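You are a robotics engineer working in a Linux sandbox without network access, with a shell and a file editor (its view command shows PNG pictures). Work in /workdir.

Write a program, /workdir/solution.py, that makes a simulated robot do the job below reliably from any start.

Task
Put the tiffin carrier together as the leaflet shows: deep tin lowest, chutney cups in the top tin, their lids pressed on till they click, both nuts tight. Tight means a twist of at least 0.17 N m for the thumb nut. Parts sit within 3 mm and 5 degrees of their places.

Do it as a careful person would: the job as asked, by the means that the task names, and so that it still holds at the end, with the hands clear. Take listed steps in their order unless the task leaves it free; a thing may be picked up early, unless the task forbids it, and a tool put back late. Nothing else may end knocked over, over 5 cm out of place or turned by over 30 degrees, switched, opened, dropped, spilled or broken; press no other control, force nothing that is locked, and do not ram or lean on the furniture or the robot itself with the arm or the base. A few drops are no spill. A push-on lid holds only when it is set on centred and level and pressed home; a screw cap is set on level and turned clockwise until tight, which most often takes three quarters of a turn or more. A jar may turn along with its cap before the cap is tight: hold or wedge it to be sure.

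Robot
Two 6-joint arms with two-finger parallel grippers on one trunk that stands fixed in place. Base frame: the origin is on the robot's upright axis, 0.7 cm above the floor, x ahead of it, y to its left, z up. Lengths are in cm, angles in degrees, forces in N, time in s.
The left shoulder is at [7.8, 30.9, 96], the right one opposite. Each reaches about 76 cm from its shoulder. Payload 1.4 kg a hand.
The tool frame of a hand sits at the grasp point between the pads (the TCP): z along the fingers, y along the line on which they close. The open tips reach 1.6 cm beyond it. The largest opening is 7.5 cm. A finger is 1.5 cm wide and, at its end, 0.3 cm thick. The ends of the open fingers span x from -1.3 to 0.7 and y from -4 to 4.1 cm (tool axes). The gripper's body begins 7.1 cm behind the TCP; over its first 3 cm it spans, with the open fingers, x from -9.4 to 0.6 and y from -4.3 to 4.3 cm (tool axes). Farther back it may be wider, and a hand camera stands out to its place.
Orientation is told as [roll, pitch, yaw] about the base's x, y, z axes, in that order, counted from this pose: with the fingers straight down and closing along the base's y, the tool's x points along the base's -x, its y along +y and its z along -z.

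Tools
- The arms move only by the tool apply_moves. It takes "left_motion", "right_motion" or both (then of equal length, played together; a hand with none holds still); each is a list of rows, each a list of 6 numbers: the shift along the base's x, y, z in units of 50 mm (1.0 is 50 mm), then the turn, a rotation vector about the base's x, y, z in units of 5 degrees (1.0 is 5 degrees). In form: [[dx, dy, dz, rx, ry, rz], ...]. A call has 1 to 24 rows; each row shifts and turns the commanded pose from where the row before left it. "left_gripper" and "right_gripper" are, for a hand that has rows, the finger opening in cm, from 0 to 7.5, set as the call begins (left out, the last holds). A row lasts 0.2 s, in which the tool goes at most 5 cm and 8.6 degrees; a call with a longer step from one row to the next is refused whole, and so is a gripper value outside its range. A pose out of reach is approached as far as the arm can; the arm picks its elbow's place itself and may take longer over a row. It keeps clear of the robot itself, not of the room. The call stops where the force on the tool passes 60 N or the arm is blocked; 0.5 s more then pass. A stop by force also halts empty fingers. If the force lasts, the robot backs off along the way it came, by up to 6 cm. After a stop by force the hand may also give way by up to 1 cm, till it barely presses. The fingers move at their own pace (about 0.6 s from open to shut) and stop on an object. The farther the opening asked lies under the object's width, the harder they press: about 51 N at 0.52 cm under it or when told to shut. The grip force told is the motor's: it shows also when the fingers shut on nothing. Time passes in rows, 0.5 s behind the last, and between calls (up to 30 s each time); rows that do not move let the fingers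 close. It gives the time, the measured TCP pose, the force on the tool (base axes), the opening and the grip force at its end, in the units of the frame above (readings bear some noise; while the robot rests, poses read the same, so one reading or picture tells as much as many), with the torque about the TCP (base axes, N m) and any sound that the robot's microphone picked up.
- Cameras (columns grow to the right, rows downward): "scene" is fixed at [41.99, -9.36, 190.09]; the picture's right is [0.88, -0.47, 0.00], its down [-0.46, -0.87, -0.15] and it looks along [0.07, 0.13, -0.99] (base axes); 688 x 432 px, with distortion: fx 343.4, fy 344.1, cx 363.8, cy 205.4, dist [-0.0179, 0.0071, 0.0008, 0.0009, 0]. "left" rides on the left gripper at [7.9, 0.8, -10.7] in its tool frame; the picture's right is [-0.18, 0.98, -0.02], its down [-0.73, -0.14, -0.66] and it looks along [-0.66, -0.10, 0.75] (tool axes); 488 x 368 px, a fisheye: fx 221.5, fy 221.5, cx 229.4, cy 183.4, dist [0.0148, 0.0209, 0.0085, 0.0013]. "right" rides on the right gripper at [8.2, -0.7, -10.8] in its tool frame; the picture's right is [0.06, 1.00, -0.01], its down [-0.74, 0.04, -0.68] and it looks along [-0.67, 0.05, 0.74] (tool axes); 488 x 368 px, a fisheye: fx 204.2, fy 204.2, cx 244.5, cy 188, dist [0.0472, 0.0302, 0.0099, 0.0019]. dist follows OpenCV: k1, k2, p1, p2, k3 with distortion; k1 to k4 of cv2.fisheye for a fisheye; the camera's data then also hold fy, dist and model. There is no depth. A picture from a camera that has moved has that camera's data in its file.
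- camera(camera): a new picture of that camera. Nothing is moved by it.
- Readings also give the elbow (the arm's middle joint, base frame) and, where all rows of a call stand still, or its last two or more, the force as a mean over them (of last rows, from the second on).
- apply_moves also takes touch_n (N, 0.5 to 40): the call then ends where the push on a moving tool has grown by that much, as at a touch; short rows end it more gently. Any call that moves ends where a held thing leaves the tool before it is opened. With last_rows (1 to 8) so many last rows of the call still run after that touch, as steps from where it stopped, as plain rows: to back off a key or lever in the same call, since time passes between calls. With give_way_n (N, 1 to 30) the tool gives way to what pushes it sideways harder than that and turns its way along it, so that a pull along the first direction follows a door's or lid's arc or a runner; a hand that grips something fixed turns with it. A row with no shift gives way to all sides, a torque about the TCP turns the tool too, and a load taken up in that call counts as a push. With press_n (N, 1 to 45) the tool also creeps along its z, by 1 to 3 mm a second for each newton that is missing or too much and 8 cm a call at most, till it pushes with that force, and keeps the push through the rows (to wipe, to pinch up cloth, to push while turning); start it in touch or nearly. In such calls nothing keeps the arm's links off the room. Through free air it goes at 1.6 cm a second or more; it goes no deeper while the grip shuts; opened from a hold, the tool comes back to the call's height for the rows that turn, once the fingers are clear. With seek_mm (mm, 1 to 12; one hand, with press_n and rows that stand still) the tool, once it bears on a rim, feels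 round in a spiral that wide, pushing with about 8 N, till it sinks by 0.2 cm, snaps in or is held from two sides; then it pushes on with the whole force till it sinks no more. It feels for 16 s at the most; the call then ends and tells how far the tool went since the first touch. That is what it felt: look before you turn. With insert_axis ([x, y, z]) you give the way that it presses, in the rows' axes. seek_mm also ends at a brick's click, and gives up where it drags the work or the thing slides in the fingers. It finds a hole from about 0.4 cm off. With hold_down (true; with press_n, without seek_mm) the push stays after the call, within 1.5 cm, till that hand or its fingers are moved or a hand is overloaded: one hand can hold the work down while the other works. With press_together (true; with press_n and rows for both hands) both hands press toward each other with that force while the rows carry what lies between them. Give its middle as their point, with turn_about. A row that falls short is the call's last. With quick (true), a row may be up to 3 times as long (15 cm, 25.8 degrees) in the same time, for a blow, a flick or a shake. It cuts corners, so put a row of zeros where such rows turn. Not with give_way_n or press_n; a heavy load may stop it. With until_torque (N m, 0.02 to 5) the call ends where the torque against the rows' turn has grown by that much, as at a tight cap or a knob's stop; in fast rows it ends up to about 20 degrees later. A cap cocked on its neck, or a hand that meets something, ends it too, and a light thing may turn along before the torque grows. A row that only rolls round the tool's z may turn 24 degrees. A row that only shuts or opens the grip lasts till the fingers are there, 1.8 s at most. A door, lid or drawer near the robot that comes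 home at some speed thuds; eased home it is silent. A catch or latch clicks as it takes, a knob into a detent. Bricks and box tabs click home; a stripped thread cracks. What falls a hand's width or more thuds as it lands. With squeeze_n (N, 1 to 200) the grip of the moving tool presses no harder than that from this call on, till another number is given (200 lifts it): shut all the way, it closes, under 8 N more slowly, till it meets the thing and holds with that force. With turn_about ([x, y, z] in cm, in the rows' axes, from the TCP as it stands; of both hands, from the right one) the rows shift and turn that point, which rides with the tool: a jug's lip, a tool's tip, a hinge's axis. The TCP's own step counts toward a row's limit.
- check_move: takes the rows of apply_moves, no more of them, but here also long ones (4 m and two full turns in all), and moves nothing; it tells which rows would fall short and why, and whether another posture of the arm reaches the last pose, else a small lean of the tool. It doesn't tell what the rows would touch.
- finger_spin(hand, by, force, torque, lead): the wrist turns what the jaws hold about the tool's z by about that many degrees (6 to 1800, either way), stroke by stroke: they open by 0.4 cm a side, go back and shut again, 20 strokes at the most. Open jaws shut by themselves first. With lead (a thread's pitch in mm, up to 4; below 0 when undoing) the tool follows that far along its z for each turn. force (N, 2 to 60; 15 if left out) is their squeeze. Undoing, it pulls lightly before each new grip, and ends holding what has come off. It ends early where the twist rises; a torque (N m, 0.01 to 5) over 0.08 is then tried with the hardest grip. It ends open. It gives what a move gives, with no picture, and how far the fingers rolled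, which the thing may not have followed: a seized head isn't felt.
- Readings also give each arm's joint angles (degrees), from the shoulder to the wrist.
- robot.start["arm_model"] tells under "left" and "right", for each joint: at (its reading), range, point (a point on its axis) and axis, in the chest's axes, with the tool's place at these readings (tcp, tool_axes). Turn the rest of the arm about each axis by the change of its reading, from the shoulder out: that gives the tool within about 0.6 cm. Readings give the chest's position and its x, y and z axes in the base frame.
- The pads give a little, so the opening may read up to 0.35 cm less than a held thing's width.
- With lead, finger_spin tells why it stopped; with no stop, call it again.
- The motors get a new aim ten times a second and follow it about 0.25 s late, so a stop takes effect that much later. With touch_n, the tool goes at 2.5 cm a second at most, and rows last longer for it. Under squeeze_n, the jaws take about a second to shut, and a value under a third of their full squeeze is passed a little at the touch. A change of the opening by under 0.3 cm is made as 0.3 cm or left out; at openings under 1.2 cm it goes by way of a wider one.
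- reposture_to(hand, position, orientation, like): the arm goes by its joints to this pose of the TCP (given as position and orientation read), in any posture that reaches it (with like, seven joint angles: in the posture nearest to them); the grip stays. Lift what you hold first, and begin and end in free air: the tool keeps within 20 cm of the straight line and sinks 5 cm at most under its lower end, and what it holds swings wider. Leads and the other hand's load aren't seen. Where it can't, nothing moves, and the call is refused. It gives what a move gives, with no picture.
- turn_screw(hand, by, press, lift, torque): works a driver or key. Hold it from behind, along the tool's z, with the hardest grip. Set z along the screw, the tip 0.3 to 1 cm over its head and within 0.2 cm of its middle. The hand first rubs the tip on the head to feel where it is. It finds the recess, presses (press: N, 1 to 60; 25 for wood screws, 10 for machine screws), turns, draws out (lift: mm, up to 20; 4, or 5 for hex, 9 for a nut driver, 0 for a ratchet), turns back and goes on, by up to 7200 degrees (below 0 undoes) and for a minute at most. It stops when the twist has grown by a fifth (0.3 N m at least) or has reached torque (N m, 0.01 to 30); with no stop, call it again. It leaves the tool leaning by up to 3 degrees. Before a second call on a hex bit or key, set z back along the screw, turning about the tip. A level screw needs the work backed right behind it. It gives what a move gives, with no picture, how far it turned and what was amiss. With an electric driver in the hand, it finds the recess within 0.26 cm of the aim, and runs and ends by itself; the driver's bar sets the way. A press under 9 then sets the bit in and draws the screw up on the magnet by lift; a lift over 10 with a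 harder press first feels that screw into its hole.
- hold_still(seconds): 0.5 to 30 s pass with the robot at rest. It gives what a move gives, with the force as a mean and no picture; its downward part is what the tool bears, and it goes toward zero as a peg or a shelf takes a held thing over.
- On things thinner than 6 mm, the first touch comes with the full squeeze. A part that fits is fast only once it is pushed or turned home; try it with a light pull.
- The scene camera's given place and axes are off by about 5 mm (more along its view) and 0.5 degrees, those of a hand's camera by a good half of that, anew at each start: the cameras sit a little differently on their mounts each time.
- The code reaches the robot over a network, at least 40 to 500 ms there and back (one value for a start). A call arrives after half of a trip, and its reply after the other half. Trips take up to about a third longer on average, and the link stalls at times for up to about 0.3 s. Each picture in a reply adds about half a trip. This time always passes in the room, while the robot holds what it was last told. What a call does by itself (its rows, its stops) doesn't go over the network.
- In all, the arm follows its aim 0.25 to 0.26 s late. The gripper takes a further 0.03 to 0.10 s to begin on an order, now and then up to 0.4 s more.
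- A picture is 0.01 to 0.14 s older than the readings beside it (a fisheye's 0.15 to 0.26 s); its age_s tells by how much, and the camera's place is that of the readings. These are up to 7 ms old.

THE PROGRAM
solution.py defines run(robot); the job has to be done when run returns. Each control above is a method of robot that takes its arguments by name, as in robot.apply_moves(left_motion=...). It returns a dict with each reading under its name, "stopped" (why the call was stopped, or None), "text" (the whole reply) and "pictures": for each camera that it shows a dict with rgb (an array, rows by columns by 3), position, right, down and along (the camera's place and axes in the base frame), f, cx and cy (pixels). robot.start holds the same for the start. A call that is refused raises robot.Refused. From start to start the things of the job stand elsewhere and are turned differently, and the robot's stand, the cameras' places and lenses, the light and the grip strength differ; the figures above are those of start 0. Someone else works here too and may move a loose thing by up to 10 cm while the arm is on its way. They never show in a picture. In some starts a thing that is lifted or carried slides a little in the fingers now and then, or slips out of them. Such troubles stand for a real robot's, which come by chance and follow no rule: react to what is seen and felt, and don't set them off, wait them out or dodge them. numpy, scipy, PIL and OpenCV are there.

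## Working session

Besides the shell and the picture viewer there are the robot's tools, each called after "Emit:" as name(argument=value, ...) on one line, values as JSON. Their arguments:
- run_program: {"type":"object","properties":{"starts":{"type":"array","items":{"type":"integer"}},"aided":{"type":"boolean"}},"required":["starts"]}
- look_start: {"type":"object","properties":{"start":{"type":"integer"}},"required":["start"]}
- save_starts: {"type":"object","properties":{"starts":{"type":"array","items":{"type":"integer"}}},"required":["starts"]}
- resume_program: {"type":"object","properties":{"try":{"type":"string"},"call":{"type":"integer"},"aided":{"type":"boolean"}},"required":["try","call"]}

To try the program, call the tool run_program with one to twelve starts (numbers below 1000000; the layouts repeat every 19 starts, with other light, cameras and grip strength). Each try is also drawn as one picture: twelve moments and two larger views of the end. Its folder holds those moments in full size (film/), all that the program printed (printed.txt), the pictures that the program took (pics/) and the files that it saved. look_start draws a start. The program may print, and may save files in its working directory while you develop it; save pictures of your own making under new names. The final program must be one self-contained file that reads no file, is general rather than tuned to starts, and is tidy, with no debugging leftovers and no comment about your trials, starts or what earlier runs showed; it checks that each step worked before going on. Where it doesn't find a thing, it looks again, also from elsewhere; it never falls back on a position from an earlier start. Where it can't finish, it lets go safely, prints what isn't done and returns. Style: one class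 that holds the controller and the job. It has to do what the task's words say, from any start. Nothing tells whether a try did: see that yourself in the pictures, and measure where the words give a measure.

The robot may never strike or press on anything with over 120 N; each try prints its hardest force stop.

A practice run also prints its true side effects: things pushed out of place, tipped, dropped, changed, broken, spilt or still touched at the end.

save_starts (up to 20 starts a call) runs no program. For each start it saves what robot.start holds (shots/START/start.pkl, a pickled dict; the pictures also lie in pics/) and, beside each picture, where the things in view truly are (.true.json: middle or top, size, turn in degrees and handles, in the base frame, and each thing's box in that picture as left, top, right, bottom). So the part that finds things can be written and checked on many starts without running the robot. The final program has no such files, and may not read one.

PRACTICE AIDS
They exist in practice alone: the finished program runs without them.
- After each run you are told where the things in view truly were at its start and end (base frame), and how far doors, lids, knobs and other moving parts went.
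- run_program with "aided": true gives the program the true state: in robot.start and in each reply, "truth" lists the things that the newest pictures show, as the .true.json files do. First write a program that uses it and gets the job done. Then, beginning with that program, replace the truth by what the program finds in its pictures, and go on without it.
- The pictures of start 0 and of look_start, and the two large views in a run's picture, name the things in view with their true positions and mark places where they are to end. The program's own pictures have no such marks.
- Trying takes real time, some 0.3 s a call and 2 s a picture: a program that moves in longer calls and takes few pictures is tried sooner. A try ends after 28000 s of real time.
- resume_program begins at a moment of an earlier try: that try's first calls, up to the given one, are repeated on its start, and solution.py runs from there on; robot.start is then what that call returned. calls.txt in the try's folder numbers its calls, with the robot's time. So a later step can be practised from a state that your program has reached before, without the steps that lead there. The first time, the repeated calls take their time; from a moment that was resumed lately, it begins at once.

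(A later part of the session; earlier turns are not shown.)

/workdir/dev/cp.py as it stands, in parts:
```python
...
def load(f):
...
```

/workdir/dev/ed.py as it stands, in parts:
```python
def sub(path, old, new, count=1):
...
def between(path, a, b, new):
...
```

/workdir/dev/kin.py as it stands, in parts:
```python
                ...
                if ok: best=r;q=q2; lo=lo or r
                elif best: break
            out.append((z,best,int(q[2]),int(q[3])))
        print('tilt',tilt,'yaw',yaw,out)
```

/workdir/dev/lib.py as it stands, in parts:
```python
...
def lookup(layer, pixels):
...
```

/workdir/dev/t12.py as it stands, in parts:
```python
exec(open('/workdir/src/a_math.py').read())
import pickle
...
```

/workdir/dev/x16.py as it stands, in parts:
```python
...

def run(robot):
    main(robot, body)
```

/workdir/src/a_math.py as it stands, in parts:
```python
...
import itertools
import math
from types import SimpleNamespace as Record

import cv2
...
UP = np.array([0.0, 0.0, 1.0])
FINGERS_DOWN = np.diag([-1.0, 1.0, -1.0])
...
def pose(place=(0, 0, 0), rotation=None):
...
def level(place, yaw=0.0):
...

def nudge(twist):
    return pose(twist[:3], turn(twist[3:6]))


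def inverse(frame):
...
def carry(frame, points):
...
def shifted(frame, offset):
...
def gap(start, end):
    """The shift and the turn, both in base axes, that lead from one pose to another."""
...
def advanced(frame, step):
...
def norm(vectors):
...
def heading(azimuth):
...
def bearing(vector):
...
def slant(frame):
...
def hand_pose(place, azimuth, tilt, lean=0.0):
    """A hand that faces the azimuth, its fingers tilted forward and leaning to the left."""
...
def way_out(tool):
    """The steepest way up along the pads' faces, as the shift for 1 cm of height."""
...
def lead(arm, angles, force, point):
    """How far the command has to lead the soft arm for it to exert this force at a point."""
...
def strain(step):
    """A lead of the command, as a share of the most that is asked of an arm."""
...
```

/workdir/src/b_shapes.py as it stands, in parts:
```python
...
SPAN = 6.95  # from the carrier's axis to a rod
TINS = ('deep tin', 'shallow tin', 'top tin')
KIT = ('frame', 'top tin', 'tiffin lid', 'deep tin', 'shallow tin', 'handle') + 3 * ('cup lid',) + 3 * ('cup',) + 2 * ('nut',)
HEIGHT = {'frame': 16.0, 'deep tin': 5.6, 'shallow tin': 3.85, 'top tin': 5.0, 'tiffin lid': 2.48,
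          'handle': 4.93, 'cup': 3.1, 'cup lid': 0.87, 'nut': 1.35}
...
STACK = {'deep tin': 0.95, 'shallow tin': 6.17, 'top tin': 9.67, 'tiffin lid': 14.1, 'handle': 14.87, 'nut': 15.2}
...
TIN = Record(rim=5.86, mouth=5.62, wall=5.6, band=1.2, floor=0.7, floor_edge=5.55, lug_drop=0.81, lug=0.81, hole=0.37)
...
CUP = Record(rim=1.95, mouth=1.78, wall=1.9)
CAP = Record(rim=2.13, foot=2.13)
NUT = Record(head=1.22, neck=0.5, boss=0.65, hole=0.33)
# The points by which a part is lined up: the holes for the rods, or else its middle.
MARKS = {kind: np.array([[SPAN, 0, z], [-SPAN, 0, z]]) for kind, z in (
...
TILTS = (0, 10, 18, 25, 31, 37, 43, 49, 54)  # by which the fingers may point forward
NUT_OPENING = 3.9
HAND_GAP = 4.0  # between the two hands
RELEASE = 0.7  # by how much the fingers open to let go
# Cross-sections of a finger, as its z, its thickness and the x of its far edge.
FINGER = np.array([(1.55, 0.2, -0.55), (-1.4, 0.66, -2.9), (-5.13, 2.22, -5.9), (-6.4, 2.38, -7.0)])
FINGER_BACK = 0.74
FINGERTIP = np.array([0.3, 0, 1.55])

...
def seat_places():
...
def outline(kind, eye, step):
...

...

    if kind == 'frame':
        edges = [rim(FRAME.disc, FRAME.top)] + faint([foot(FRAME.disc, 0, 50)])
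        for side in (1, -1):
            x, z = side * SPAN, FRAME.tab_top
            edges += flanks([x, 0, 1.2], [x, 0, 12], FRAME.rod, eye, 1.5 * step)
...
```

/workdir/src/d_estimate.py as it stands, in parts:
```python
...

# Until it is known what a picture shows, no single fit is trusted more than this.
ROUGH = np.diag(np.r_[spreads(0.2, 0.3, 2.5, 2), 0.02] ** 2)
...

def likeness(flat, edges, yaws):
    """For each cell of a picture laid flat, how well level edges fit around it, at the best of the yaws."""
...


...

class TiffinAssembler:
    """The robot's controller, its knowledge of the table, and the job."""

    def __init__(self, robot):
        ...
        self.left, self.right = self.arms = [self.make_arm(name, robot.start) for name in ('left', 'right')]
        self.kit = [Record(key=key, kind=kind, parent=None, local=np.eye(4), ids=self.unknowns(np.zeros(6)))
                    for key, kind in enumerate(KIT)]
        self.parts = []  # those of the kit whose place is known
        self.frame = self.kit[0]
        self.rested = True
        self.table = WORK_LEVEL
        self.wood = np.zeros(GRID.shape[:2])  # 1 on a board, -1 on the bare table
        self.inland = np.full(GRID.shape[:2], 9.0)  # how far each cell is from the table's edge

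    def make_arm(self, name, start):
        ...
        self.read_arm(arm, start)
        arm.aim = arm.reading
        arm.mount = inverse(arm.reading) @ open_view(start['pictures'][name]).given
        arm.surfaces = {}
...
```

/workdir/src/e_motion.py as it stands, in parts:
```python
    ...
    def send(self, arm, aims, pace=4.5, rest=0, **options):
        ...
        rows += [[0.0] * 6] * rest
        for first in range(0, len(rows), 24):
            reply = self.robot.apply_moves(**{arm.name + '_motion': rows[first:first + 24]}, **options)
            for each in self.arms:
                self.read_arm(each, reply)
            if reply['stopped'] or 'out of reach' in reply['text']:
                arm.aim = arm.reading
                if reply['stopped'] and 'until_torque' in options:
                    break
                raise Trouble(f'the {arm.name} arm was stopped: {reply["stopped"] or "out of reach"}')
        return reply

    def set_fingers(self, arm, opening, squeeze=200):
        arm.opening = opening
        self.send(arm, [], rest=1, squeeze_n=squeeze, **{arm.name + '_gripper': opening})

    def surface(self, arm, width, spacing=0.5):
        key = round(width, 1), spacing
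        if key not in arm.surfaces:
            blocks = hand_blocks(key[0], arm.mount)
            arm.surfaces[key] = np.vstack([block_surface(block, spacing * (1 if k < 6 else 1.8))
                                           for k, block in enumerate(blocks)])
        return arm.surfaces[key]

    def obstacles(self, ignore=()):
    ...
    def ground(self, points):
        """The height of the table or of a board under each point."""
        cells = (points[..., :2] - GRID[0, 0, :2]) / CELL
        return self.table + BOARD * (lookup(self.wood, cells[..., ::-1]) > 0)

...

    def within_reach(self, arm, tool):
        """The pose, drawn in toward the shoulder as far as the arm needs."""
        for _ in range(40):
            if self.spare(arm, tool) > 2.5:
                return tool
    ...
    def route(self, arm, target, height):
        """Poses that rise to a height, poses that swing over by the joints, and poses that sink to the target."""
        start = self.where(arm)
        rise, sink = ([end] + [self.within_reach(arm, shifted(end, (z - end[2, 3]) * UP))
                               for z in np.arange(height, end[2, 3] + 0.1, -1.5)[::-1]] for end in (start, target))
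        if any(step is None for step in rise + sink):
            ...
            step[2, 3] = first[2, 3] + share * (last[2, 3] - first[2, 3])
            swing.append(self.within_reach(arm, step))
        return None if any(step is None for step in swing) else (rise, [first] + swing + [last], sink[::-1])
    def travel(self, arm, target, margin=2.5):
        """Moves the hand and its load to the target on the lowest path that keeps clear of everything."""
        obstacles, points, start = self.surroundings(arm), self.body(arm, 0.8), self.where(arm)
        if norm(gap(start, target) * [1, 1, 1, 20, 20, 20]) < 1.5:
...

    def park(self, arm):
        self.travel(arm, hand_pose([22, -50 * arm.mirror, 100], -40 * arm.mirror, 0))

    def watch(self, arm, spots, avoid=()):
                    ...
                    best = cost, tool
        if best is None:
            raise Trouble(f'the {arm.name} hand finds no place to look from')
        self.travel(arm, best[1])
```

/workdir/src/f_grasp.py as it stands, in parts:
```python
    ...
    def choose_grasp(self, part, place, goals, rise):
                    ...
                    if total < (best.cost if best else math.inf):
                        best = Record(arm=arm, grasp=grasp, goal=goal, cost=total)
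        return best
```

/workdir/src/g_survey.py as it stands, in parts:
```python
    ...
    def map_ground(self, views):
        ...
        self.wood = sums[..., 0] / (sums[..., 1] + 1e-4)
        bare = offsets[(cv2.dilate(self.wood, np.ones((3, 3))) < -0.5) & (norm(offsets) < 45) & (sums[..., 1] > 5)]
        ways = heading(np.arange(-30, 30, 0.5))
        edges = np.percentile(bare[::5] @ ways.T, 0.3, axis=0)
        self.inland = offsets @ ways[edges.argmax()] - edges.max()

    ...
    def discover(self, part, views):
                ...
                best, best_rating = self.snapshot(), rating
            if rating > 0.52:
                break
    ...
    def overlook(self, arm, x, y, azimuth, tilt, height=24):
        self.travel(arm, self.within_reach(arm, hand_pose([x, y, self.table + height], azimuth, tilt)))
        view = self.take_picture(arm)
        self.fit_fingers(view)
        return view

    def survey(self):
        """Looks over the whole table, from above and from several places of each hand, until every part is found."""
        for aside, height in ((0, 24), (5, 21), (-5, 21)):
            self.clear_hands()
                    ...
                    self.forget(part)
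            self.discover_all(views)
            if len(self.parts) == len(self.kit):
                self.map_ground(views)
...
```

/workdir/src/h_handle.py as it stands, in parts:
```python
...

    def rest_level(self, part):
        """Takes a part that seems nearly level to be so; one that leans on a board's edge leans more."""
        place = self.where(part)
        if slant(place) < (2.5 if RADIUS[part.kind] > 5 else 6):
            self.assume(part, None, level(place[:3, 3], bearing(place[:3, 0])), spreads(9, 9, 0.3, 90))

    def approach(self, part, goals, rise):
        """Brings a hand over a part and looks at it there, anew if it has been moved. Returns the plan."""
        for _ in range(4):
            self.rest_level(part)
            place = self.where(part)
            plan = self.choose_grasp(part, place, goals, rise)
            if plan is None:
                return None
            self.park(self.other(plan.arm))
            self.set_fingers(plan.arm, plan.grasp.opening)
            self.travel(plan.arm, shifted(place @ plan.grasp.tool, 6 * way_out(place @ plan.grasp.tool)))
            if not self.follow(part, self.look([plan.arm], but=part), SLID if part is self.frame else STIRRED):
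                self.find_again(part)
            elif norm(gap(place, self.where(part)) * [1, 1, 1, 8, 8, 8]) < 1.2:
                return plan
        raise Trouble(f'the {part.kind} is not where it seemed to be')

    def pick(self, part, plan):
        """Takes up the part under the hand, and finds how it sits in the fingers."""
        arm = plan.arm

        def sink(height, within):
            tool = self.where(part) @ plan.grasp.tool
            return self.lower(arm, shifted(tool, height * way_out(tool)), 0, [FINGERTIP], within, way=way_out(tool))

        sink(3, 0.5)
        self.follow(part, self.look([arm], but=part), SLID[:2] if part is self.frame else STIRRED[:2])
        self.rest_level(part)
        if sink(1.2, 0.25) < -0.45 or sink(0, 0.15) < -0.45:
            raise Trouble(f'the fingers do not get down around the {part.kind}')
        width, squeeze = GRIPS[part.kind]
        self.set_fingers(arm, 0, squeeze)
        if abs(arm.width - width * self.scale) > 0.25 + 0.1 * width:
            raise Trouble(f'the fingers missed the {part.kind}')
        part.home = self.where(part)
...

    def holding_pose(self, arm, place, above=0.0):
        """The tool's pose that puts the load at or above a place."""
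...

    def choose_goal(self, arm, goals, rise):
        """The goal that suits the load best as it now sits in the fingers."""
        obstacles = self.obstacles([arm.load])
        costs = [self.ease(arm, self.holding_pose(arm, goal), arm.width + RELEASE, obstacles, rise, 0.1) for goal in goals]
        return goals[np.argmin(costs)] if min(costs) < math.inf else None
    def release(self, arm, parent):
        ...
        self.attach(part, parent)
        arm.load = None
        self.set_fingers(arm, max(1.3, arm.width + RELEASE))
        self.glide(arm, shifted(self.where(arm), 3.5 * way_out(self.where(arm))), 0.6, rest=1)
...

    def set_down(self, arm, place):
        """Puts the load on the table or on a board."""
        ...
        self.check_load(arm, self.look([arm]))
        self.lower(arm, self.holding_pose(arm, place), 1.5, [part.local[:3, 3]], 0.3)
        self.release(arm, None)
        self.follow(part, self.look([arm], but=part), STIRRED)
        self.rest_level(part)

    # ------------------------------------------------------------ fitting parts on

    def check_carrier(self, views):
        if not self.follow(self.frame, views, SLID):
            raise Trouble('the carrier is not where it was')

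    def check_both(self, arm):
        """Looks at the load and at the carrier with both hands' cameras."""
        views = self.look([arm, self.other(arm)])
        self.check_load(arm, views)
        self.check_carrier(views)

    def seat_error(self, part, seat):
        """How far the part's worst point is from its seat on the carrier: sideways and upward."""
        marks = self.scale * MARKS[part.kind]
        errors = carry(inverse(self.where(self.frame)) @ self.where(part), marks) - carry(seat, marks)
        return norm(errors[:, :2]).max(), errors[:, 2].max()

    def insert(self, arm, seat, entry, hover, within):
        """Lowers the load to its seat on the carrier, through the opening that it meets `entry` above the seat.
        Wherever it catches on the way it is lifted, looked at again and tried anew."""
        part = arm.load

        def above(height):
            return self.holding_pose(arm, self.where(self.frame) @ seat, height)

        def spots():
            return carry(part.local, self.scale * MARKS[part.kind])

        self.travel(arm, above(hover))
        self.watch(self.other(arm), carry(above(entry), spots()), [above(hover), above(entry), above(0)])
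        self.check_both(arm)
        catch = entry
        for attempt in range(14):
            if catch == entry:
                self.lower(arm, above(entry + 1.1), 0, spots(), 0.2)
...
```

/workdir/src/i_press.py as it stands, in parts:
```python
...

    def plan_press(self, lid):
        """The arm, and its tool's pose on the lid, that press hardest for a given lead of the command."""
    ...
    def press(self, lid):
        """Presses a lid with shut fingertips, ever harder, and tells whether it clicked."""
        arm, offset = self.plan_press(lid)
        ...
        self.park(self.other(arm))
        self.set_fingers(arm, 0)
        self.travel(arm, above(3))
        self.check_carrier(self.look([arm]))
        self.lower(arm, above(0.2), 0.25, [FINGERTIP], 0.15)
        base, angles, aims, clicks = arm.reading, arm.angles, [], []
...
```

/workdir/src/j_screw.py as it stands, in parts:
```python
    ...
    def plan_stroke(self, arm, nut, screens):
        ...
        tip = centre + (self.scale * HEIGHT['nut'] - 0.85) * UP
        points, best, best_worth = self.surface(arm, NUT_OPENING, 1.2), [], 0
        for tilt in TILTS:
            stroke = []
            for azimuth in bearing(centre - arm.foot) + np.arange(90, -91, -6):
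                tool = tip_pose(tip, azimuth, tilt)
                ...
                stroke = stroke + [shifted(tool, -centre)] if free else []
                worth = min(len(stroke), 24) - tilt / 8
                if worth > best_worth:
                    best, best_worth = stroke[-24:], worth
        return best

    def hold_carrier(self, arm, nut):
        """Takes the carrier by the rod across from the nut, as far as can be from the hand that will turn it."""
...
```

```bash
cd /workdir/dev; cat > e.py <<'E'
from ed import *
# survey
sub('src/g_survey.py', """        bare = offsets[(cv2.dilate(self.wood, np.ones((3, 3))) < -0.5) & (norm(offsets) < 45) & (sums[..., 1] > 5)]
        ways = heading(np.arange(-30, 30, 0.5))
        edges = np.percentile(bare[::5] @ ways.T, 0.3, axis=0)
""", """        bare = (cv2.dilate(self.wood, np.ones((3, 3))) < -0.5) & (norm(offsets) < 45)
        patches = cv2.connectedComponents(bare.astype(np.uint8))[1]
        ways = heading(np.arange(-30, 30, 0.5))
        edges = np.percentile(offsets[patches == np.bincount(patches[bare]).argmax()][::5] @ ways.T, 0.3, axis=0)
""")
sub('src/g_survey.py', "rating > 0.52", "rating > 0.62")
between('src/g_survey.py', "        for aside, height in", "            self.discover_all(views)\n            if len", '''        before, known = self.snapshot(), self.frame in self.parts
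        for aside, height in ((0, 24), (5, 22), (-5, 22)):
            self.clear_hands()
            views = [self.take_picture()]
            for arm in self.arms:
                side = -arm.mirror
                views += [self.overlook(arm, x + aside, side * (y + aside), side * azimuth, tilt, height)
                          for x, y, azimuth, tilt in OUTLOOKS]
                self.park(arm)
            self.restore(before)
            for view in views[1:]:
                self.fit_fingers(view)
            self.parts = self.family(self.frame)
            if not (known and self.follow(self.frame, views, SLID)):
                self.parts = []
''')
sub('src/g_survey.py', """        view = self.take_picture(arm)
        self.fit_fingers(view)
        return view
""", """        return self.take_picture(arm)
""")
# estimate
sub('src/d_estimate.py', "        self.rested = True\n", "        self.rested = True\n        self.clicks = 0\n")
sub('src/d_estimate.py', "local=np.eye(4), ids=self.unknowns(np.zeros(6)))\n                    for", "local=np.eye(4), ids=self.unknowns(np.zeros(6)),\n                           seat=None, fast=False, turned=0.0) for")
sub('src/d_estimate.py', "        arm.aim = arm.reading\n", "        arm.aim, arm.astray, arm.way_back = arm.reading, False, None\n")
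# motion
between('src/e_motion.py', "        for first in range(0, len(rows), 24):", "    def surface(", '''        for first in range(0, len(rows), 24):
            reply = self.robot.apply_moves(**{arm.name + '_motion': rows[first:first + 24]}, **options)
            for each in self.arms:
                self.read_arm(each, reply)
            self.clicks += any(sound in (reply.get('heard') or '') for sound in ('snap', 'click'))
            if reply['stopped'] or 'out of reach' in reply['text']:
                arm.aim, arm.astray = arm.reading, True
                raise Trouble(f'the {arm.name} arm was stopped: {reply["stopped"] or "out of reach"}')

    def aim_anew(self, arm):
        """After a stop the commanded pose is known only roughly. In free air, this sets it."""
        if arm.astray:
            arm.aim, arm.astray, self.rested = arm.reading, False, False
            orientation = Rotation.from_matrix(arm.aim[:3, :3] @ FINGERS_DOWN).as_euler('xyz', degrees=True)
            self.read_arm(arm, self.robot.reposture_to(hand=arm.name, position=arm.aim[:3, 3].tolist(),
                                                       orientation=orientation.tolist(), like=np.insert(arm.angles, 2, 0).tolist()))

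    def set_fingers(self, arm, opening, **options):
        if opening != arm.opening or options:
            arm.opening = opening
            self.send(arm, [], rest=1, **{arm.name + '_gripper': opening}, **options)

''')
sub('src/e_motion.py', '''    def within_reach(self, arm, tool):
        """The pose, drawn in toward the shoulder as far as the arm needs."""
        for _ in range(40):
            if self.spare(arm, tool) > 2.5:''', '''    def within_reach(self, arm, tool, spare=2.5):
        """The pose, drawn in toward the shoulder as far as the arm needs."""
        for _ in range(40):
            if self.spare(arm, tool) > spare:''')
sub('src/e_motion.py', """        start = self.where(arm)
        rise, sink = ([end] + [self.within_reach(arm, shifted(end, (z - end[2, 3]) * UP))""", """        start = self.where(arm)
        spare = min(2.5, self.spare(arm, start) - 1, self.spare(arm, target) - 1)
        rise, sink = ([end] + [self.within_reach(arm, shifted(end, (z - end[2, 3]) * UP), spare)""")
sub('src/e_motion.py', "self.within_reach(arm, step))", "self.within_reach(arm, step, spare))")
sub('src/e_motion.py', """        obstacles, points, start = self.surroundings(arm)""", """        self.aim_anew(arm)
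        obstacles, points, start = self.surroundings(arm)""")
sub('src/e_motion.py', '''    def park(self, arm):
        self.travel(arm, hand_pose([22, -50 * arm.mirror, 100], -40 * arm.mirror, 0))
''', '''    def draw_back(self, arm):
        """Leaves the thing that the hand has reached for, the way it came."""
        if arm.way_back is not None:
            way, arm.way_back = arm.way_back, None
            self.glide(arm, shifted(self.where(arm), way), 0.6, rest=1)

    def park(self, arm):
        corner = hand_pose([22, -50 * arm.mirror, 100], -40 * arm.mirror, 0)
        if norm(gap(self.where(arm), corner)[:3]) > 4:
            self.travel(arm, corner)

    def clear_hands(self):
        for arm in sorted(self.arms, key=lambda arm: -self.where(arm)[2, 3]):
            self.park(arm)
            self.set_fingers(arm, 7.5)
''')
sub('src/e_motion.py', """        if best is None:
            raise Trouble(f'the {arm.name} hand finds no place to look from')
        self.travel(arm, best[1])
""", """        if best:
            self.travel(arm, best[1])
""")
# handling
between('src/h_handle.py', "    def rest_level", "    def holding_pose", '''    def rest_level(self, part):
        """Takes a part on even ground to be level if it seems nearly so; one at a board's edge may lean."""
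        place = self.where(part)
        even = np.ptp(self.ground(arc(place[:3, 3], RADIUS[part.kind] + 0.4, 0.5)[0])) == 0
        if slant(place) < (2.5 if RADIUS[part.kind] > 5 else 16 * even):
            self.loosen(part, spreads(0, 0, slant(place), 0))
            self.assume(part, None, level(place[:3, 3], bearing(place[:3, 0])), spreads(9, 9, 0.3, 90))

    def sight(self, part, arm):
        """Tells whether a part is under the hand, and finds its pose there."""
        return self.follow(part, self.look([arm], but=part), STIRRED if RADIUS[part.kind] > 5 else TUMBLED)

    def approach(self, part, plan):
        """Brings a hand over a part. Tells whether the plan still holds for what it sees there."""
        place = self.where(part)
        self.park(self.other(plan.arm))
        self.set_fingers(plan.arm, plan.grasp.opening)
        self.travel(plan.arm, shifted(place @ plan.grasp.tool, 6 * way_out(place @ plan.grasp.tool)))
        if not self.sight(part, plan.arm):
            self.find_again(part, plan.arm)
            return False
        return norm(gap(place, self.where(part)) * [1, 1, 1, 8, 8, 8]) < 1.2

    def pick(self, part, plan):
        """Takes up the part under the hand, and finds how it sits in the fingers."""
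        arm = plan.arm

        def sink(height, within):
            tool = self.where(part) @ plan.grasp.tool
            arm.way_back = 4 * way_out(tool)
            return self.lower(arm, shifted(tool, height * way_out(tool)), 0, [FINGERTIP], within, way=way_out(tool))

        sink(3, 0.5)
        if self.sight(part, arm) is False:
            raise Trouble(f'the {part.kind} is no longer under the hand')
        self.rest_level(part)
        if sink(1.2, 0.25) < -0.45 or sink(0, 0.15) < -0.45:
            raise Trouble(f'the fingers do not get down around the {part.kind}')
        self.set_fingers(arm, 0, squeeze_n=GRIPS[part.kind][1])
        if not self.grips(arm, part):
            raise Trouble(f'the fingers missed the {part.kind}')
        self.attach(part, arm)
        arm.load, arm.way_back, part.seat = part, 4 * UP, None
        self.draw_back(arm)
        self.loosen(part, spreads(0.15, 0.1, 1.5, 2))
        self.follow(part, self.look([arm]), TUMBLED)

    def grips(self, arm, part):
        width = GRIPS[part.kind][0]
        return abs(arm.width - width * self.scale) < min(0.75 * width, 0.25 + 0.1 * width)

    def check_load(self, arm, views):
        if not self.grips(arm, arm.load) or self.follow(arm.load, views, TUMBLED) is False:
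            raise Trouble(f'the {arm.load.kind} has slipped in the {arm.name} hand')

''')
sub('src/d_estimate.py', "# Until it is known", "TUMBLED = STIRRED + [spreads(0.6, 0.6, 16, 10)]\n# Until it is known")
between('src/h_handle.py', "        arm.load = None\n", "    def set_down", '''        arm.load, arm.way_back = None, 3.5 * way_out(self.where(arm))
        self.loosen(part, spreads(0.12, 0.25, 1.5, 1))
        self.set_fingers(arm, max(1.3, arm.width + RELEASE))
        self.draw_back(arm)

    def free_places(self, part, wanted, shun=()):
        """Even spots with room for a part, those closest to all the wanted points first."""
        flat = (np.abs(self.wood) > 0.4) & (cv2.morphologyEx(np.sign(self.wood), cv2.MORPH_GRADIENT, np.ones((3, 3))) == 0)
        even = CELL * cv2.distanceTransform(flat.astype(np.uint8), cv2.DIST_L2, 5)
        radius, carrier = RADIUS[part.kind], self.where(self.frame)[:3, 3]
        free = (even > min(5.0, radius + 0.7)) & (self.inland > radius + 2) & (self.inland < 38 - radius)
        free &= norm((GRID - carrier)[..., :2]) < 48
        for other in self.parts:
            if other.parent is None and other is not part:
                free &= norm((GRID - self.where(other)[:3, 3])[..., :2]) > min(6.5, radius) + RADIUS[other.kind] + 1.5
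        for centre in shun:
            free &= norm((GRID - centre)[..., :2]) > radius + 13
        cost, places = np.max([norm((GRID - point)[..., :2]) for point in wanted], 0), []
        while free.any() and len(places) < 40:
            spot = GRID[free][cost[free].argmin()]
            places.append(spot + self.ground(spot) * UP)
            free &= norm(GRID - spot) > 3
        return places

    def put_aside(self, arm, wanted, shun=()):
        """Puts the load down on a free spot."""
        for place in self.free_places(arm.load, wanted, shun):
            goal = self.choose_goal(arm, all_round(place), 4, 1.0)
            if goal is not None:
                return self.set_down(arm, goal)
        raise Trouble(f'there is no room to put the {arm.load.kind} down')

''')
sub('src/h_handle.py', "def choose_goal(self, arm, goals, rise):", "def choose_goal(self, arm, goals, rise, caution=0.1):")
sub('src/h_handle.py', "obstacles, rise, 0.1) for", "obstacles, rise, caution) for")
sub('src/h_handle.py', """        self.lower(arm, self.holding_pose(arm, place), 1.5, [part.local[:3, 3]], 0.3)
        self.release(arm, None)
        self.follow(part, self.look([arm], but=part), STIRRED)
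        self.rest_level(part)
""", '''        self.lower(arm, self.holding_pose(arm, place), 1.5, [part.local[:3, 3]], 0.3)
        self.release(arm, None)
        self.sight(part, arm)

    def plan_stopover(self, part, goals, rise):
        """A plan that takes a part to a spot from which some hand can take it to one of the goals."""
        plans = []
        for place in self.free_places(part, [arm.foot for arm in self.arms]):
            onward = RADIUS[part.kind] > 5 or self.choose_grasp(part, level(place), goals, rise)
            plan = onward and self.choose_grasp(part, self.where(part), all_round(place), 4)
            onward = plan and self.choose_grasp(part, plan.goal, goals, rise)
            if onward:
                plan.cost += onward.cost
                plans.append(plan)
            if len(plans) == 3:
                break
        return min(plans, key=lambda plan: plan.cost, default=None)

    def fetch(self, parts, seats, rise):
        """Gets one of the parts into a hand that can take it to one of the seats, by way of the table
        if no single grasp will do. Returns that arm and that seat."""
        for _ in range(8):
            goals = [self.where(self.frame) @ seat for seat in seats]
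            for part in parts:
                self.rest_level(part)
            plans = [self.choose_grasp(part, self.where(part), goals, rise) for part in parts]
            direct = any(plans)
            if not direct:
                plans = [self.plan_stopover(part, goals, rise) for part in parts]
            if not any(plans):
                raise OutOfReach(f'no hand can take the {parts[0].kind} to its place')
            plan = min(filter(None, plans), key=lambda plan: plan.cost)
            if self.approach(plan.part, plan):
                self.pick(plan.part, plan)
                goal = self.choose_goal(plan.arm, goals if direct else all_round(plan.goal[:3, 3]), rise if direct else 4)
                if goal is None:
                    self.put_aside(plan.arm, [self.where(plan.part)[:3, 3]])
                elif direct:
                    return plan.arm, seats[[each is goal for each in goals].index(True)]
                else:
                    self.set_down(plan.arm, plan.goal if RADIUS[plan.part.kind] > 5 else goal)
        raise Trouble(f'the {parts[0].kind} cannot be got hold of')
''')
sub('src/f_grasp.py', "Record(arm=arm, grasp=grasp", "Record(part=part, arm=arm, grasp=grasp")
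sub('src/f_grasp.py', """        if kind == 'frame':
            return [grasp(scale * np.array([x, 0, 12.5]) + 0.4 * heading(azimuth), azimuth, tilt, 3.5)
                    for x in (SPAN, -SPAN) for azimuth in (-110, -90, -70, 70, 90, 110) for tilt in tilts[3:]]
""", "")
sub('src/a_math.py', "def nudge(", '''def all_round(place, step=15):
    return [level(place, yaw) for yaw in np.arange(0, 360, step)]


def nudge(''')
sub('src/d_estimate.py', "class TiffinAssembler", '''class OutOfReach(Trouble):
    """The carrier stands too far away for a step."""


class TiffinAssembler''')
sub('src/h_handle.py', "self.watch(self.other(arm), carry(above(entry), spots()), [", "tops = carry(above(entry), spots()) + (RADIUS[part.kind] < 5) * (HEIGHT[part.kind] + 0.7) * UP\n        self.watch(self.other(arm), tops, [")
open('/workdir/src/h_handle.py', 'a').write('''
    def seated(self, part, views):
        """Tells whether the pictures show a part in its seat on the carrier."""
        if self.follow(part, views, TUMBLED) is False:
            return False
        across, up = self.seat_error(part, part.seat)
        return across < 0.4 and up < 0.35 and slant(part.local) < 8

    def mount(self, kind, seats, entry, hover):
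        """Sets a part of this kind into one of the seats, which differ only in their yaw."""
        parts = [part for part in self.kit if part.kind == kind]
        there = [part for part in parts if part.seat is not None and norm(part.seat[:3, 3] - seats[0][:3, 3]) < 1.5]
        if not there or not self.seated(there[0], self.look_at(there[0])):
            arm, seat = self.fetch(there or [part for part in parts if part.seat is None], seats, max(3, hover - 0.7))
            part = arm.load
            self.insert(arm, seat, entry, hover, 0.07)
            part.seat = seat
            self.release(arm, self.frame)
            self.glide(arm, self.within_reach(arm, shifted(self.where(arm), 3 * UP), 0.5), 1.5)
            views = self.look(self.arms)
            self.check_carrier(views)
            if not self.seated(part, views):
                raise Trouble(f'the {kind} does not sit right')

    def look_at(self, part):
        """A close picture of a part on the carrier."""
        top = carry(self.where(part), [HEIGHT[part.kind] * UP])
        arm = min(self.arms, key=lambda arm: norm(top[0] - arm.foot))
        self.clear_hands()
        self.watch(arm, top)
        views = self.look([arm])
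        self.check_carrier(views)
        return views
''')
# pressing
between('src/i_press.py', "    # ----", "    def plan_press", "    # ------------------------------------------------------------ pressing the cups' lids on\n\n")
between('src/i_press.py', "        self.lower(arm, above(0.2)", None, '''        clicks, arm.way_back = self.clicks, 4 * UP
        self.lower(arm, above(0.2), 0.25, [FINGERTIP], 0.15)
        base, angles, aims = arm.reading, arm.angles, []
        try:
            for force in np.arange(2.5, 48, 2.5):
                step = lead(arm, angles, -force * UP, carry(base, FINGERTIP))
                slid = norm((carry(arm.reading, FINGERTIP) - carry(base, FINGERTIP))[:2])
                if self.clicks > clicks or strain(step) > 1 or slid > 1.5:
                    break
                aims.append(advanced(base, step))
                self.send(arm, aims[-1:], 1.0)
            self.send(arm, aims[::-1] + [base], 2.5)
        except Trouble:  # the jolt of a stiff lid going home stops the arm
            self.relax(arm)
        lid.fast = self.clicks > clicks
        self.draw_back(arm)
        self.loosen(lid, spreads(0.05, 0.15, 1, 0))
''')
sub('src/i_press.py', "ever harder, and tells whether it clicked", "ever harder, until it clicks or the arm can do no more")
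sub('src/i_press.py', "self.set_fingers(arm, 0)", "self.set_fingers(arm, 0, squeeze_n=200)")
# nuts
between('src/j_screw.py', "    def hold_carrier", None, '''    def rod(self, arm, z):
        """A point of the rod on an arm's side, in the frame's axes."""
        return self.scale * np.array([math.copysign(SPAN, -arm.mirror * self.where(self.frame)[1, 0]), 0, z])

    def hold_carrier(self, arm, screens):
        """Takes the carrier by the rod on an arm's side, as far as can be from the screens."""
        frame, obstacles, best = self.where(self.frame), self.surroundings(arm)[:-2], None
        for z, aside, tilt in itertools.product((3.0, 7.4, 11.5), range(-80, 81, 10), (45, 55, 65, 75, 85)):
            rod = carry(frame, self.rod(arm, z))
            tool = hand_pose(rod, bearing(rod - arm.foot) + aside, tilt) @ pose([0, 0, -0.8])
            if min(self.spare(arm, tool), self.spare(arm, tool @ pose(-4 * UP))) > 5:
                points = carry(tool, self.surface(arm, 1.5))
                room = self.clearance(points, obstacles, 1)
                cost = 1 / (room + 0.01) + np.mean([20 / (self.clearance(points, [each], 10) + 0.1) for each in screens])
                if room > 0.2 and (best is None or cost < best[0]):
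                    best = cost, inverse(frame) @ tool
        if best is None:
            raise Trouble('no hand can hold the carrier')
        self.set_fingers(arm, 1.5)
        self.travel(arm, frame @ best[1] @ pose(-4 * UP))
        arm.way_back = -4.5 * self.where(arm)[:3, 2]
        for back in (2.0, 1.0, 0.0):
            if back:
                self.check_carrier(self.look([arm]))
            self.home_in(arm, self.where(self.frame) @ best[1] @ pose(-back * UP))
        self.set_fingers(arm, 0, squeeze_n=25)
        if arm.width < 0.25:
            raise Trouble('the fingers missed the rod')

    def let_go(self, arm):
        """Frees a hand that holds on to something fixed."""
        self.relax(arm)
        self.set_fingers(arm, min(7.5, arm.width + 1.0))
        self.draw_back(arm)

    def twist(self, arm, centre):
        """The torque that a nut at this place puts up against being screwed down."""
        return (arm.moment + np.cross(self.where(arm)[:3, 3] - centre, arm.force) / 100)[2]

    def feel_stroke(self, arm, nut, aims, centre):
        """Turns a nut step by step until it is tight. Returns how many of the aims that took."""
        twists, done = [0.0] * 5, 0
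        while not nut.fast and done < len(aims) - (1 if twists[-1] > SNUG else 7):
            steps = 1 if twists[-1] > SNUG else 3
            self.send(arm, aims[done + 1:done + steps + 1])
            done += steps
            twists.append(self.twist(arm, centre))
            nut.fast = min(twists[-2:]) > TIGHT or min(twists[-5:]) > 0.75 * TIGHT
        return done

    def screw(self, arm, turns=math.inf):
        """Screws down the nut on an arm's side, until it has made so many turns or is tight, while the other
        hand holds the carrier."""
        holder = self.other(arm)
        nut = min((part for part in self.family(self.frame) if part.kind == 'nut'),
                  key=lambda nut: norm(nut.local[:3, 3] - self.rod(arm, 0)))
        if nut.fast or nut.turned >= turns:
            return
        self.clear_hands()
        self.hold_carrier(holder, [obstacle(shifted(tool, self.where(nut)[:3, 3]), hand_tubes(NUT_OPENING, arm.mount))
                                   for tool in self.plan_stroke(arm, nut, [])[::6]])
        stroke = self.plan_stroke(arm, nut, self.surroundings(arm)[-2:])
        done = len(stroke) // 2
        self.set_fingers(arm, NUT_OPENING)
        self.travel(arm, self.within_reach(arm, shifted(stroke[done], self.where(nut)[:3, 3] + 3 * UP)))
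        arm.way_back = 3 * UP
        views = self.look(self.arms)
        self.check_carrier(views)
        if not self.seated(nut, views):
            raise Trouble('a nut is off its rod')
        centre = self.where(nut)[:3, 3]
        for height in (1.2, 0):
            self.home_in(arm, shifted(stroke[done], centre + height * UP), 0.2)
        for _ in range(50):
            self.send(arm, [self.reading_for(arm, shifted(tool, centre + 0.15 * UP)) for tool in stroke[:done + 1:2][::-1]])
            self.home_in(arm, shifted(stroke[0], centre), 0.2)
            aims = [self.reading_for(arm, shifted(tool, centre - 0.1 * UP)) for tool in stroke]
            if nut.turned < FREE_TURNS:
                self.set_fingers(arm, 0, squeeze_n=20)
                self.send(arm, aims[2::2])
                done = len(aims) - 1
            else:
                self.set_fingers(arm, 0, squeeze_n=200)
                done = self.feel_stroke(arm, nut, aims, centre)
            if not self.grips(arm, nut):
                nut.fast = False
                raise Trouble('the fingers slipped off a nut')
            nut.turned += done * STROKE_STEP / 360
            sunk = np.clip(PITCH * done * STROKE_STEP / 360, 0, max(0.0, nut.local[2, 3] - self.scale * STACK['nut']))
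            nut.local, centre = shifted(nut.local, -sunk * UP), centre - sunk * UP
            if nut.fast or nut.turned >= turns:
                break
            self.relax(arm)
            self.set_fingers(arm, NUT_OPENING)
        else:
            raise Trouble('a nut does not get tight')
        self.loosen(nut, spreads(0, 0.15, 0, 0))
        self.relax(holder)
        self.let_go(arm)
        self.let_go(holder)
        self.check_carrier(self.look(self.arms))

    def pull_carrier(self):
        """Draws the carrier toward the robot with both hands, after clearing its way."""
        frame, best = self.where(self.frame), np.zeros(3)
        sole = carry(frame, 1.1 * np.vstack(SKINS['frame']))

        def distance(shift):
            return min(norm(frame[:3, 3] + shift - arm.foot) for arm in self.arms)

        for way in heading(np.arange(140, 221, 10)):
            for shift in np.arange(1, 12)[:, None] * way:
                if np.any(self.ground(sole + shift) > self.table) or on_grid(self.inland, sole + shift).min() < 3:
                    break
                best = min(best, shift, key=distance)
        if norm(best) < 2:
            return
        path = frame[:3, 3] + np.linspace(0, 1, 5)[:, None] * best
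        for part in self.kit[1:]:
            for _ in range(3):
                if part.parent is None and norm(self.where(part)[:3, 3] - path).min() < 9.5 + min(RADIUS[part.kind], 3):
                    plan = self.choose_grasp(part, self.where(part), [self.where(part)], 4)
                    if plan and self.approach(part, plan):
                        self.pick(part, plan)
                        self.put_aside(plan.arm, [self.where(part)[:3, 3]], path)
        self.clear_hands()
        for arm in self.arms:
            self.hold_carrier(arm, [obstacle(frame, np.array([(0, 0, 0, 1, 0, 40)]))] + self.surroundings(arm)[-2:])
        starts = [self.where(arm) for arm in self.arms]
        for share in np.linspace(0, 1, round(norm(best)) + 1)[1:]:
            for arm, start in zip(self.arms, starts):
                self.send(arm, [self.reading_for(arm, shifted(start, share * best + 0.5 * UP))], 0.5)
        moved = np.mean([gap(start, self.where(arm))[:3] for arm, start in zip(self.arms, starts)], 0)
        self.frame.local = shifted(self.frame.local, moved * [1, 1, 0])
        self.loosen(self.frame, SLID[1])
        for arm in self.arms:
            self.relax(arm)
        for arm in self.arms:
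            self.let_go(arm)
        self.check_carrier(self.look(self.arms))
''')
sub('src/j_screw.py', "np.arange(90, -91, -6)", "np.arange(90, -91, -STROKE_STEP)")
sub('src/j_screw.py', "min(len(stroke), 24) - tilt / 8", "min(len(stroke), 47) - tilt / 4")
sub('src/j_screw.py', """stroke[-24:], worth
        return best""", """stroke[-47:], worth
        if len(best) < 13:
            raise OutOfReach('there is no room to turn a nut')
        return best[1 - len(best) % 2:]""")
sub('src/j_screw.py', "points, best, best_worth = self.surface(arm, NUT_OPENING, 1.2), [], 0", "points, best, best_worth = self.surface(arm, NUT_OPENING, 1.2), [], -math.inf")
sub('src/j_screw.py', "if worth > best_worth:", "if len(stroke) > 12 and worth > best_worth:")
sub('src/j_screw.py', "if len(best) < 13:", "if not best:")
sub('src/b_shapes.py', "NUT_OPENING = 3.9\n", """NUT_OPENING = 3.9
PITCH = 0.1
FREE_TURNS = 4.0  # that a nut makes before it can meet the handle
STROKE_STEP = 3
# Twists as the arm feels them, in N m. They include its friction, and leave a margin over the 0.17 asked for.
SNUG, TIGHT = 0.18, 0.35
""")
sub('src/e_motion.py', """        cells = (points[..., :2] - GRID[0, 0, :2]) / CELL
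        return self.table + BOARD * (lookup(self.wood, cells[..., ::-1]) > 0)""", """        return self.table + BOARD * (on_grid(self.wood, points) > 0)""")
sub('src/d_estimate.py', "def likeness(", '''def on_grid(layer, points):
    return lookup(layer, ((points - GRID[0, 0]) / CELL)[..., 1::-1])


def likeness(''')
open('/workdir/src/k_job.py', 'w').write('''
    # ------------------------------------------------------------ the job

    def thread(self, kind):
        """Lowers a tin, the tiffin's lid or the handle over the rods."""
        seats = all_round(self.scale * STACK[kind] * UP, 180)
        if kind == 'top tin':  # one ring for a cup goes toward the robot
            seats = [min(seats, key=lambda seat: carry(self.where(self.frame) @ seat, seat_places()[2])[0])]
        free = HEIGHT['frame'] - STACK[kind]
        self.mount(kind, seats, self.scale * (free - MARKS[kind][0, 2] + 0.2), self.scale * free + 2.2)

    def cup_place(self, index):
        tin = self.kit[KIT.index('top tin')]
        return carry(tin.local, self.scale * (seat_places()[index] + TIN.floor * UP))

    def nearest(self, kind, place):
        """The part of this kind on the carrier that is closest to a place in the frame's axes."""
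        return min((part for part in self.family(self.frame) if part.kind == kind),
                   key=lambda part: norm(part.local[:3, 3] - place))

    def put_cup(self, index):
        self.mount('cup', all_round(self.cup_place(index)), 0.55, 6.3)

    def close_cup(self, index):
        place = self.nearest('cup', self.cup_place(index)).local[:3, 3] + self.scale * CAP.rest * UP
        self.mount('cup lid', all_round(place, 7.5), 0.62, 3.9)
        lid = self.nearest('cup lid', place)
        if not lid.fast:
            self.press(lid)
        if not lid.fast:
            raise OutOfReach('a cup lid does not click')

    def start_nut(self, arm, turns):
        self.mount('nut', all_round(self.rod(arm, NUT.rest)), 0.6, 2.5)
        self.screw(arm, turns)

    def recover(self):
        """Gets both hands free and empty, and makes sure where everything is."""
        for arm in self.arms:
            if arm.load and not self.grips(arm, arm.load):
                self.attach(arm.load, None)
                arm.load = None
            if arm.way_back is not None and not arm.load:
                self.let_go(arm)
        for arm in self.arms:
            if arm.load:
                self.draw_back(arm)
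                self.park(self.other(arm))
                self.put_aside(arm, [self.where(arm.load)[:3, 3], arm.foot + [30, 0, 0]])
        self.survey()

    def attempt(self, step):
        """Does a step, and after a mishap sorts things out and tries again. Tells whether it got done."""
        remedies = []
        for _ in range(6):
            try:
                for remedy in remedies:
                    remedy()
                step()
                return True
            except (Trouble, self.robot.Refused) as trouble:
                print(f'Setback: {trouble}')
                remedies = [self.recover] + [self.pull_carrier] * isinstance(trouble, OutOfReach)
        return False

    def assemble(self):
        steps = [('finding the parts', self.survey)]
        steps += [(kind, partial(self.thread, kind)) for kind in TINS]
        steps += [(f'cup {3 - index}', partial(self.put_cup, index)) for index in (2, 1, 0)]
        steps += [(f'lid of cup {3 - index}', partial(self.close_cup, index)) for index in (2, 1, 0)]
        steps += [(kind, partial(self.thread, kind)) for kind in ('tiffin lid', 'handle')]
        # A nut that is driven home alone levers the handle up, so the first one is tightened last.
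        steps += [('left nut', partial(self.start_nut, self.left, FREE_TURNS)),
                  ('right nut', partial(self.start_nut, self.right, math.inf)),
                  ('tightening the left nut', partial(self.screw, self.left))]
        while steps and self.attempt(steps[0][1]):
            steps.pop(0)
        self.attempt(self.clear_hands)
        print('Not done: ' + ', '.join(name for name, _ in steps) if steps else 'The tiffin carrier is put together.')
''')
open('/workdir/src/z_run.py', 'w').write('''

def run(robot):
    TiffinAssembler(robot).assemble()
''')
sub('src/j_screw.py', """        nut = min((part for part in self.family(self.frame) if part.kind == 'nut'),
                  key=lambda nut: norm(nut.local[:3, 3] - self.rod(arm, 0)))""", "        nut = self.nearest('nut', self.rod(arm, 0))")
sub('src/a_math.py', "import math\n", "import math\nfrom functools import partial\n")
sub('src/b_shapes.py', "foot=2.13)", "foot=2.13, rest=2.58)")
sub('src/b_shapes.py', "hole=0.33)", "hole=0.33, rest=15.7)")
E
python e.py && ./build.sh dev/x16.py && python -c "import lib"; grep -h 'shut' ../runs/0{10,11,19,22,23}*/out.txt | awk '{print $3}' | sort -n | tr '\n' ' '
```

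```text
0.0 0.0 0.25 0.26 0.29 0.31 0.31 0.31 0.33 0.34 0.36 0.53 0.53 0.64 1.26 1.74 1.9 1.92 1.93 2.24 3.98 3.98 4.12 
```

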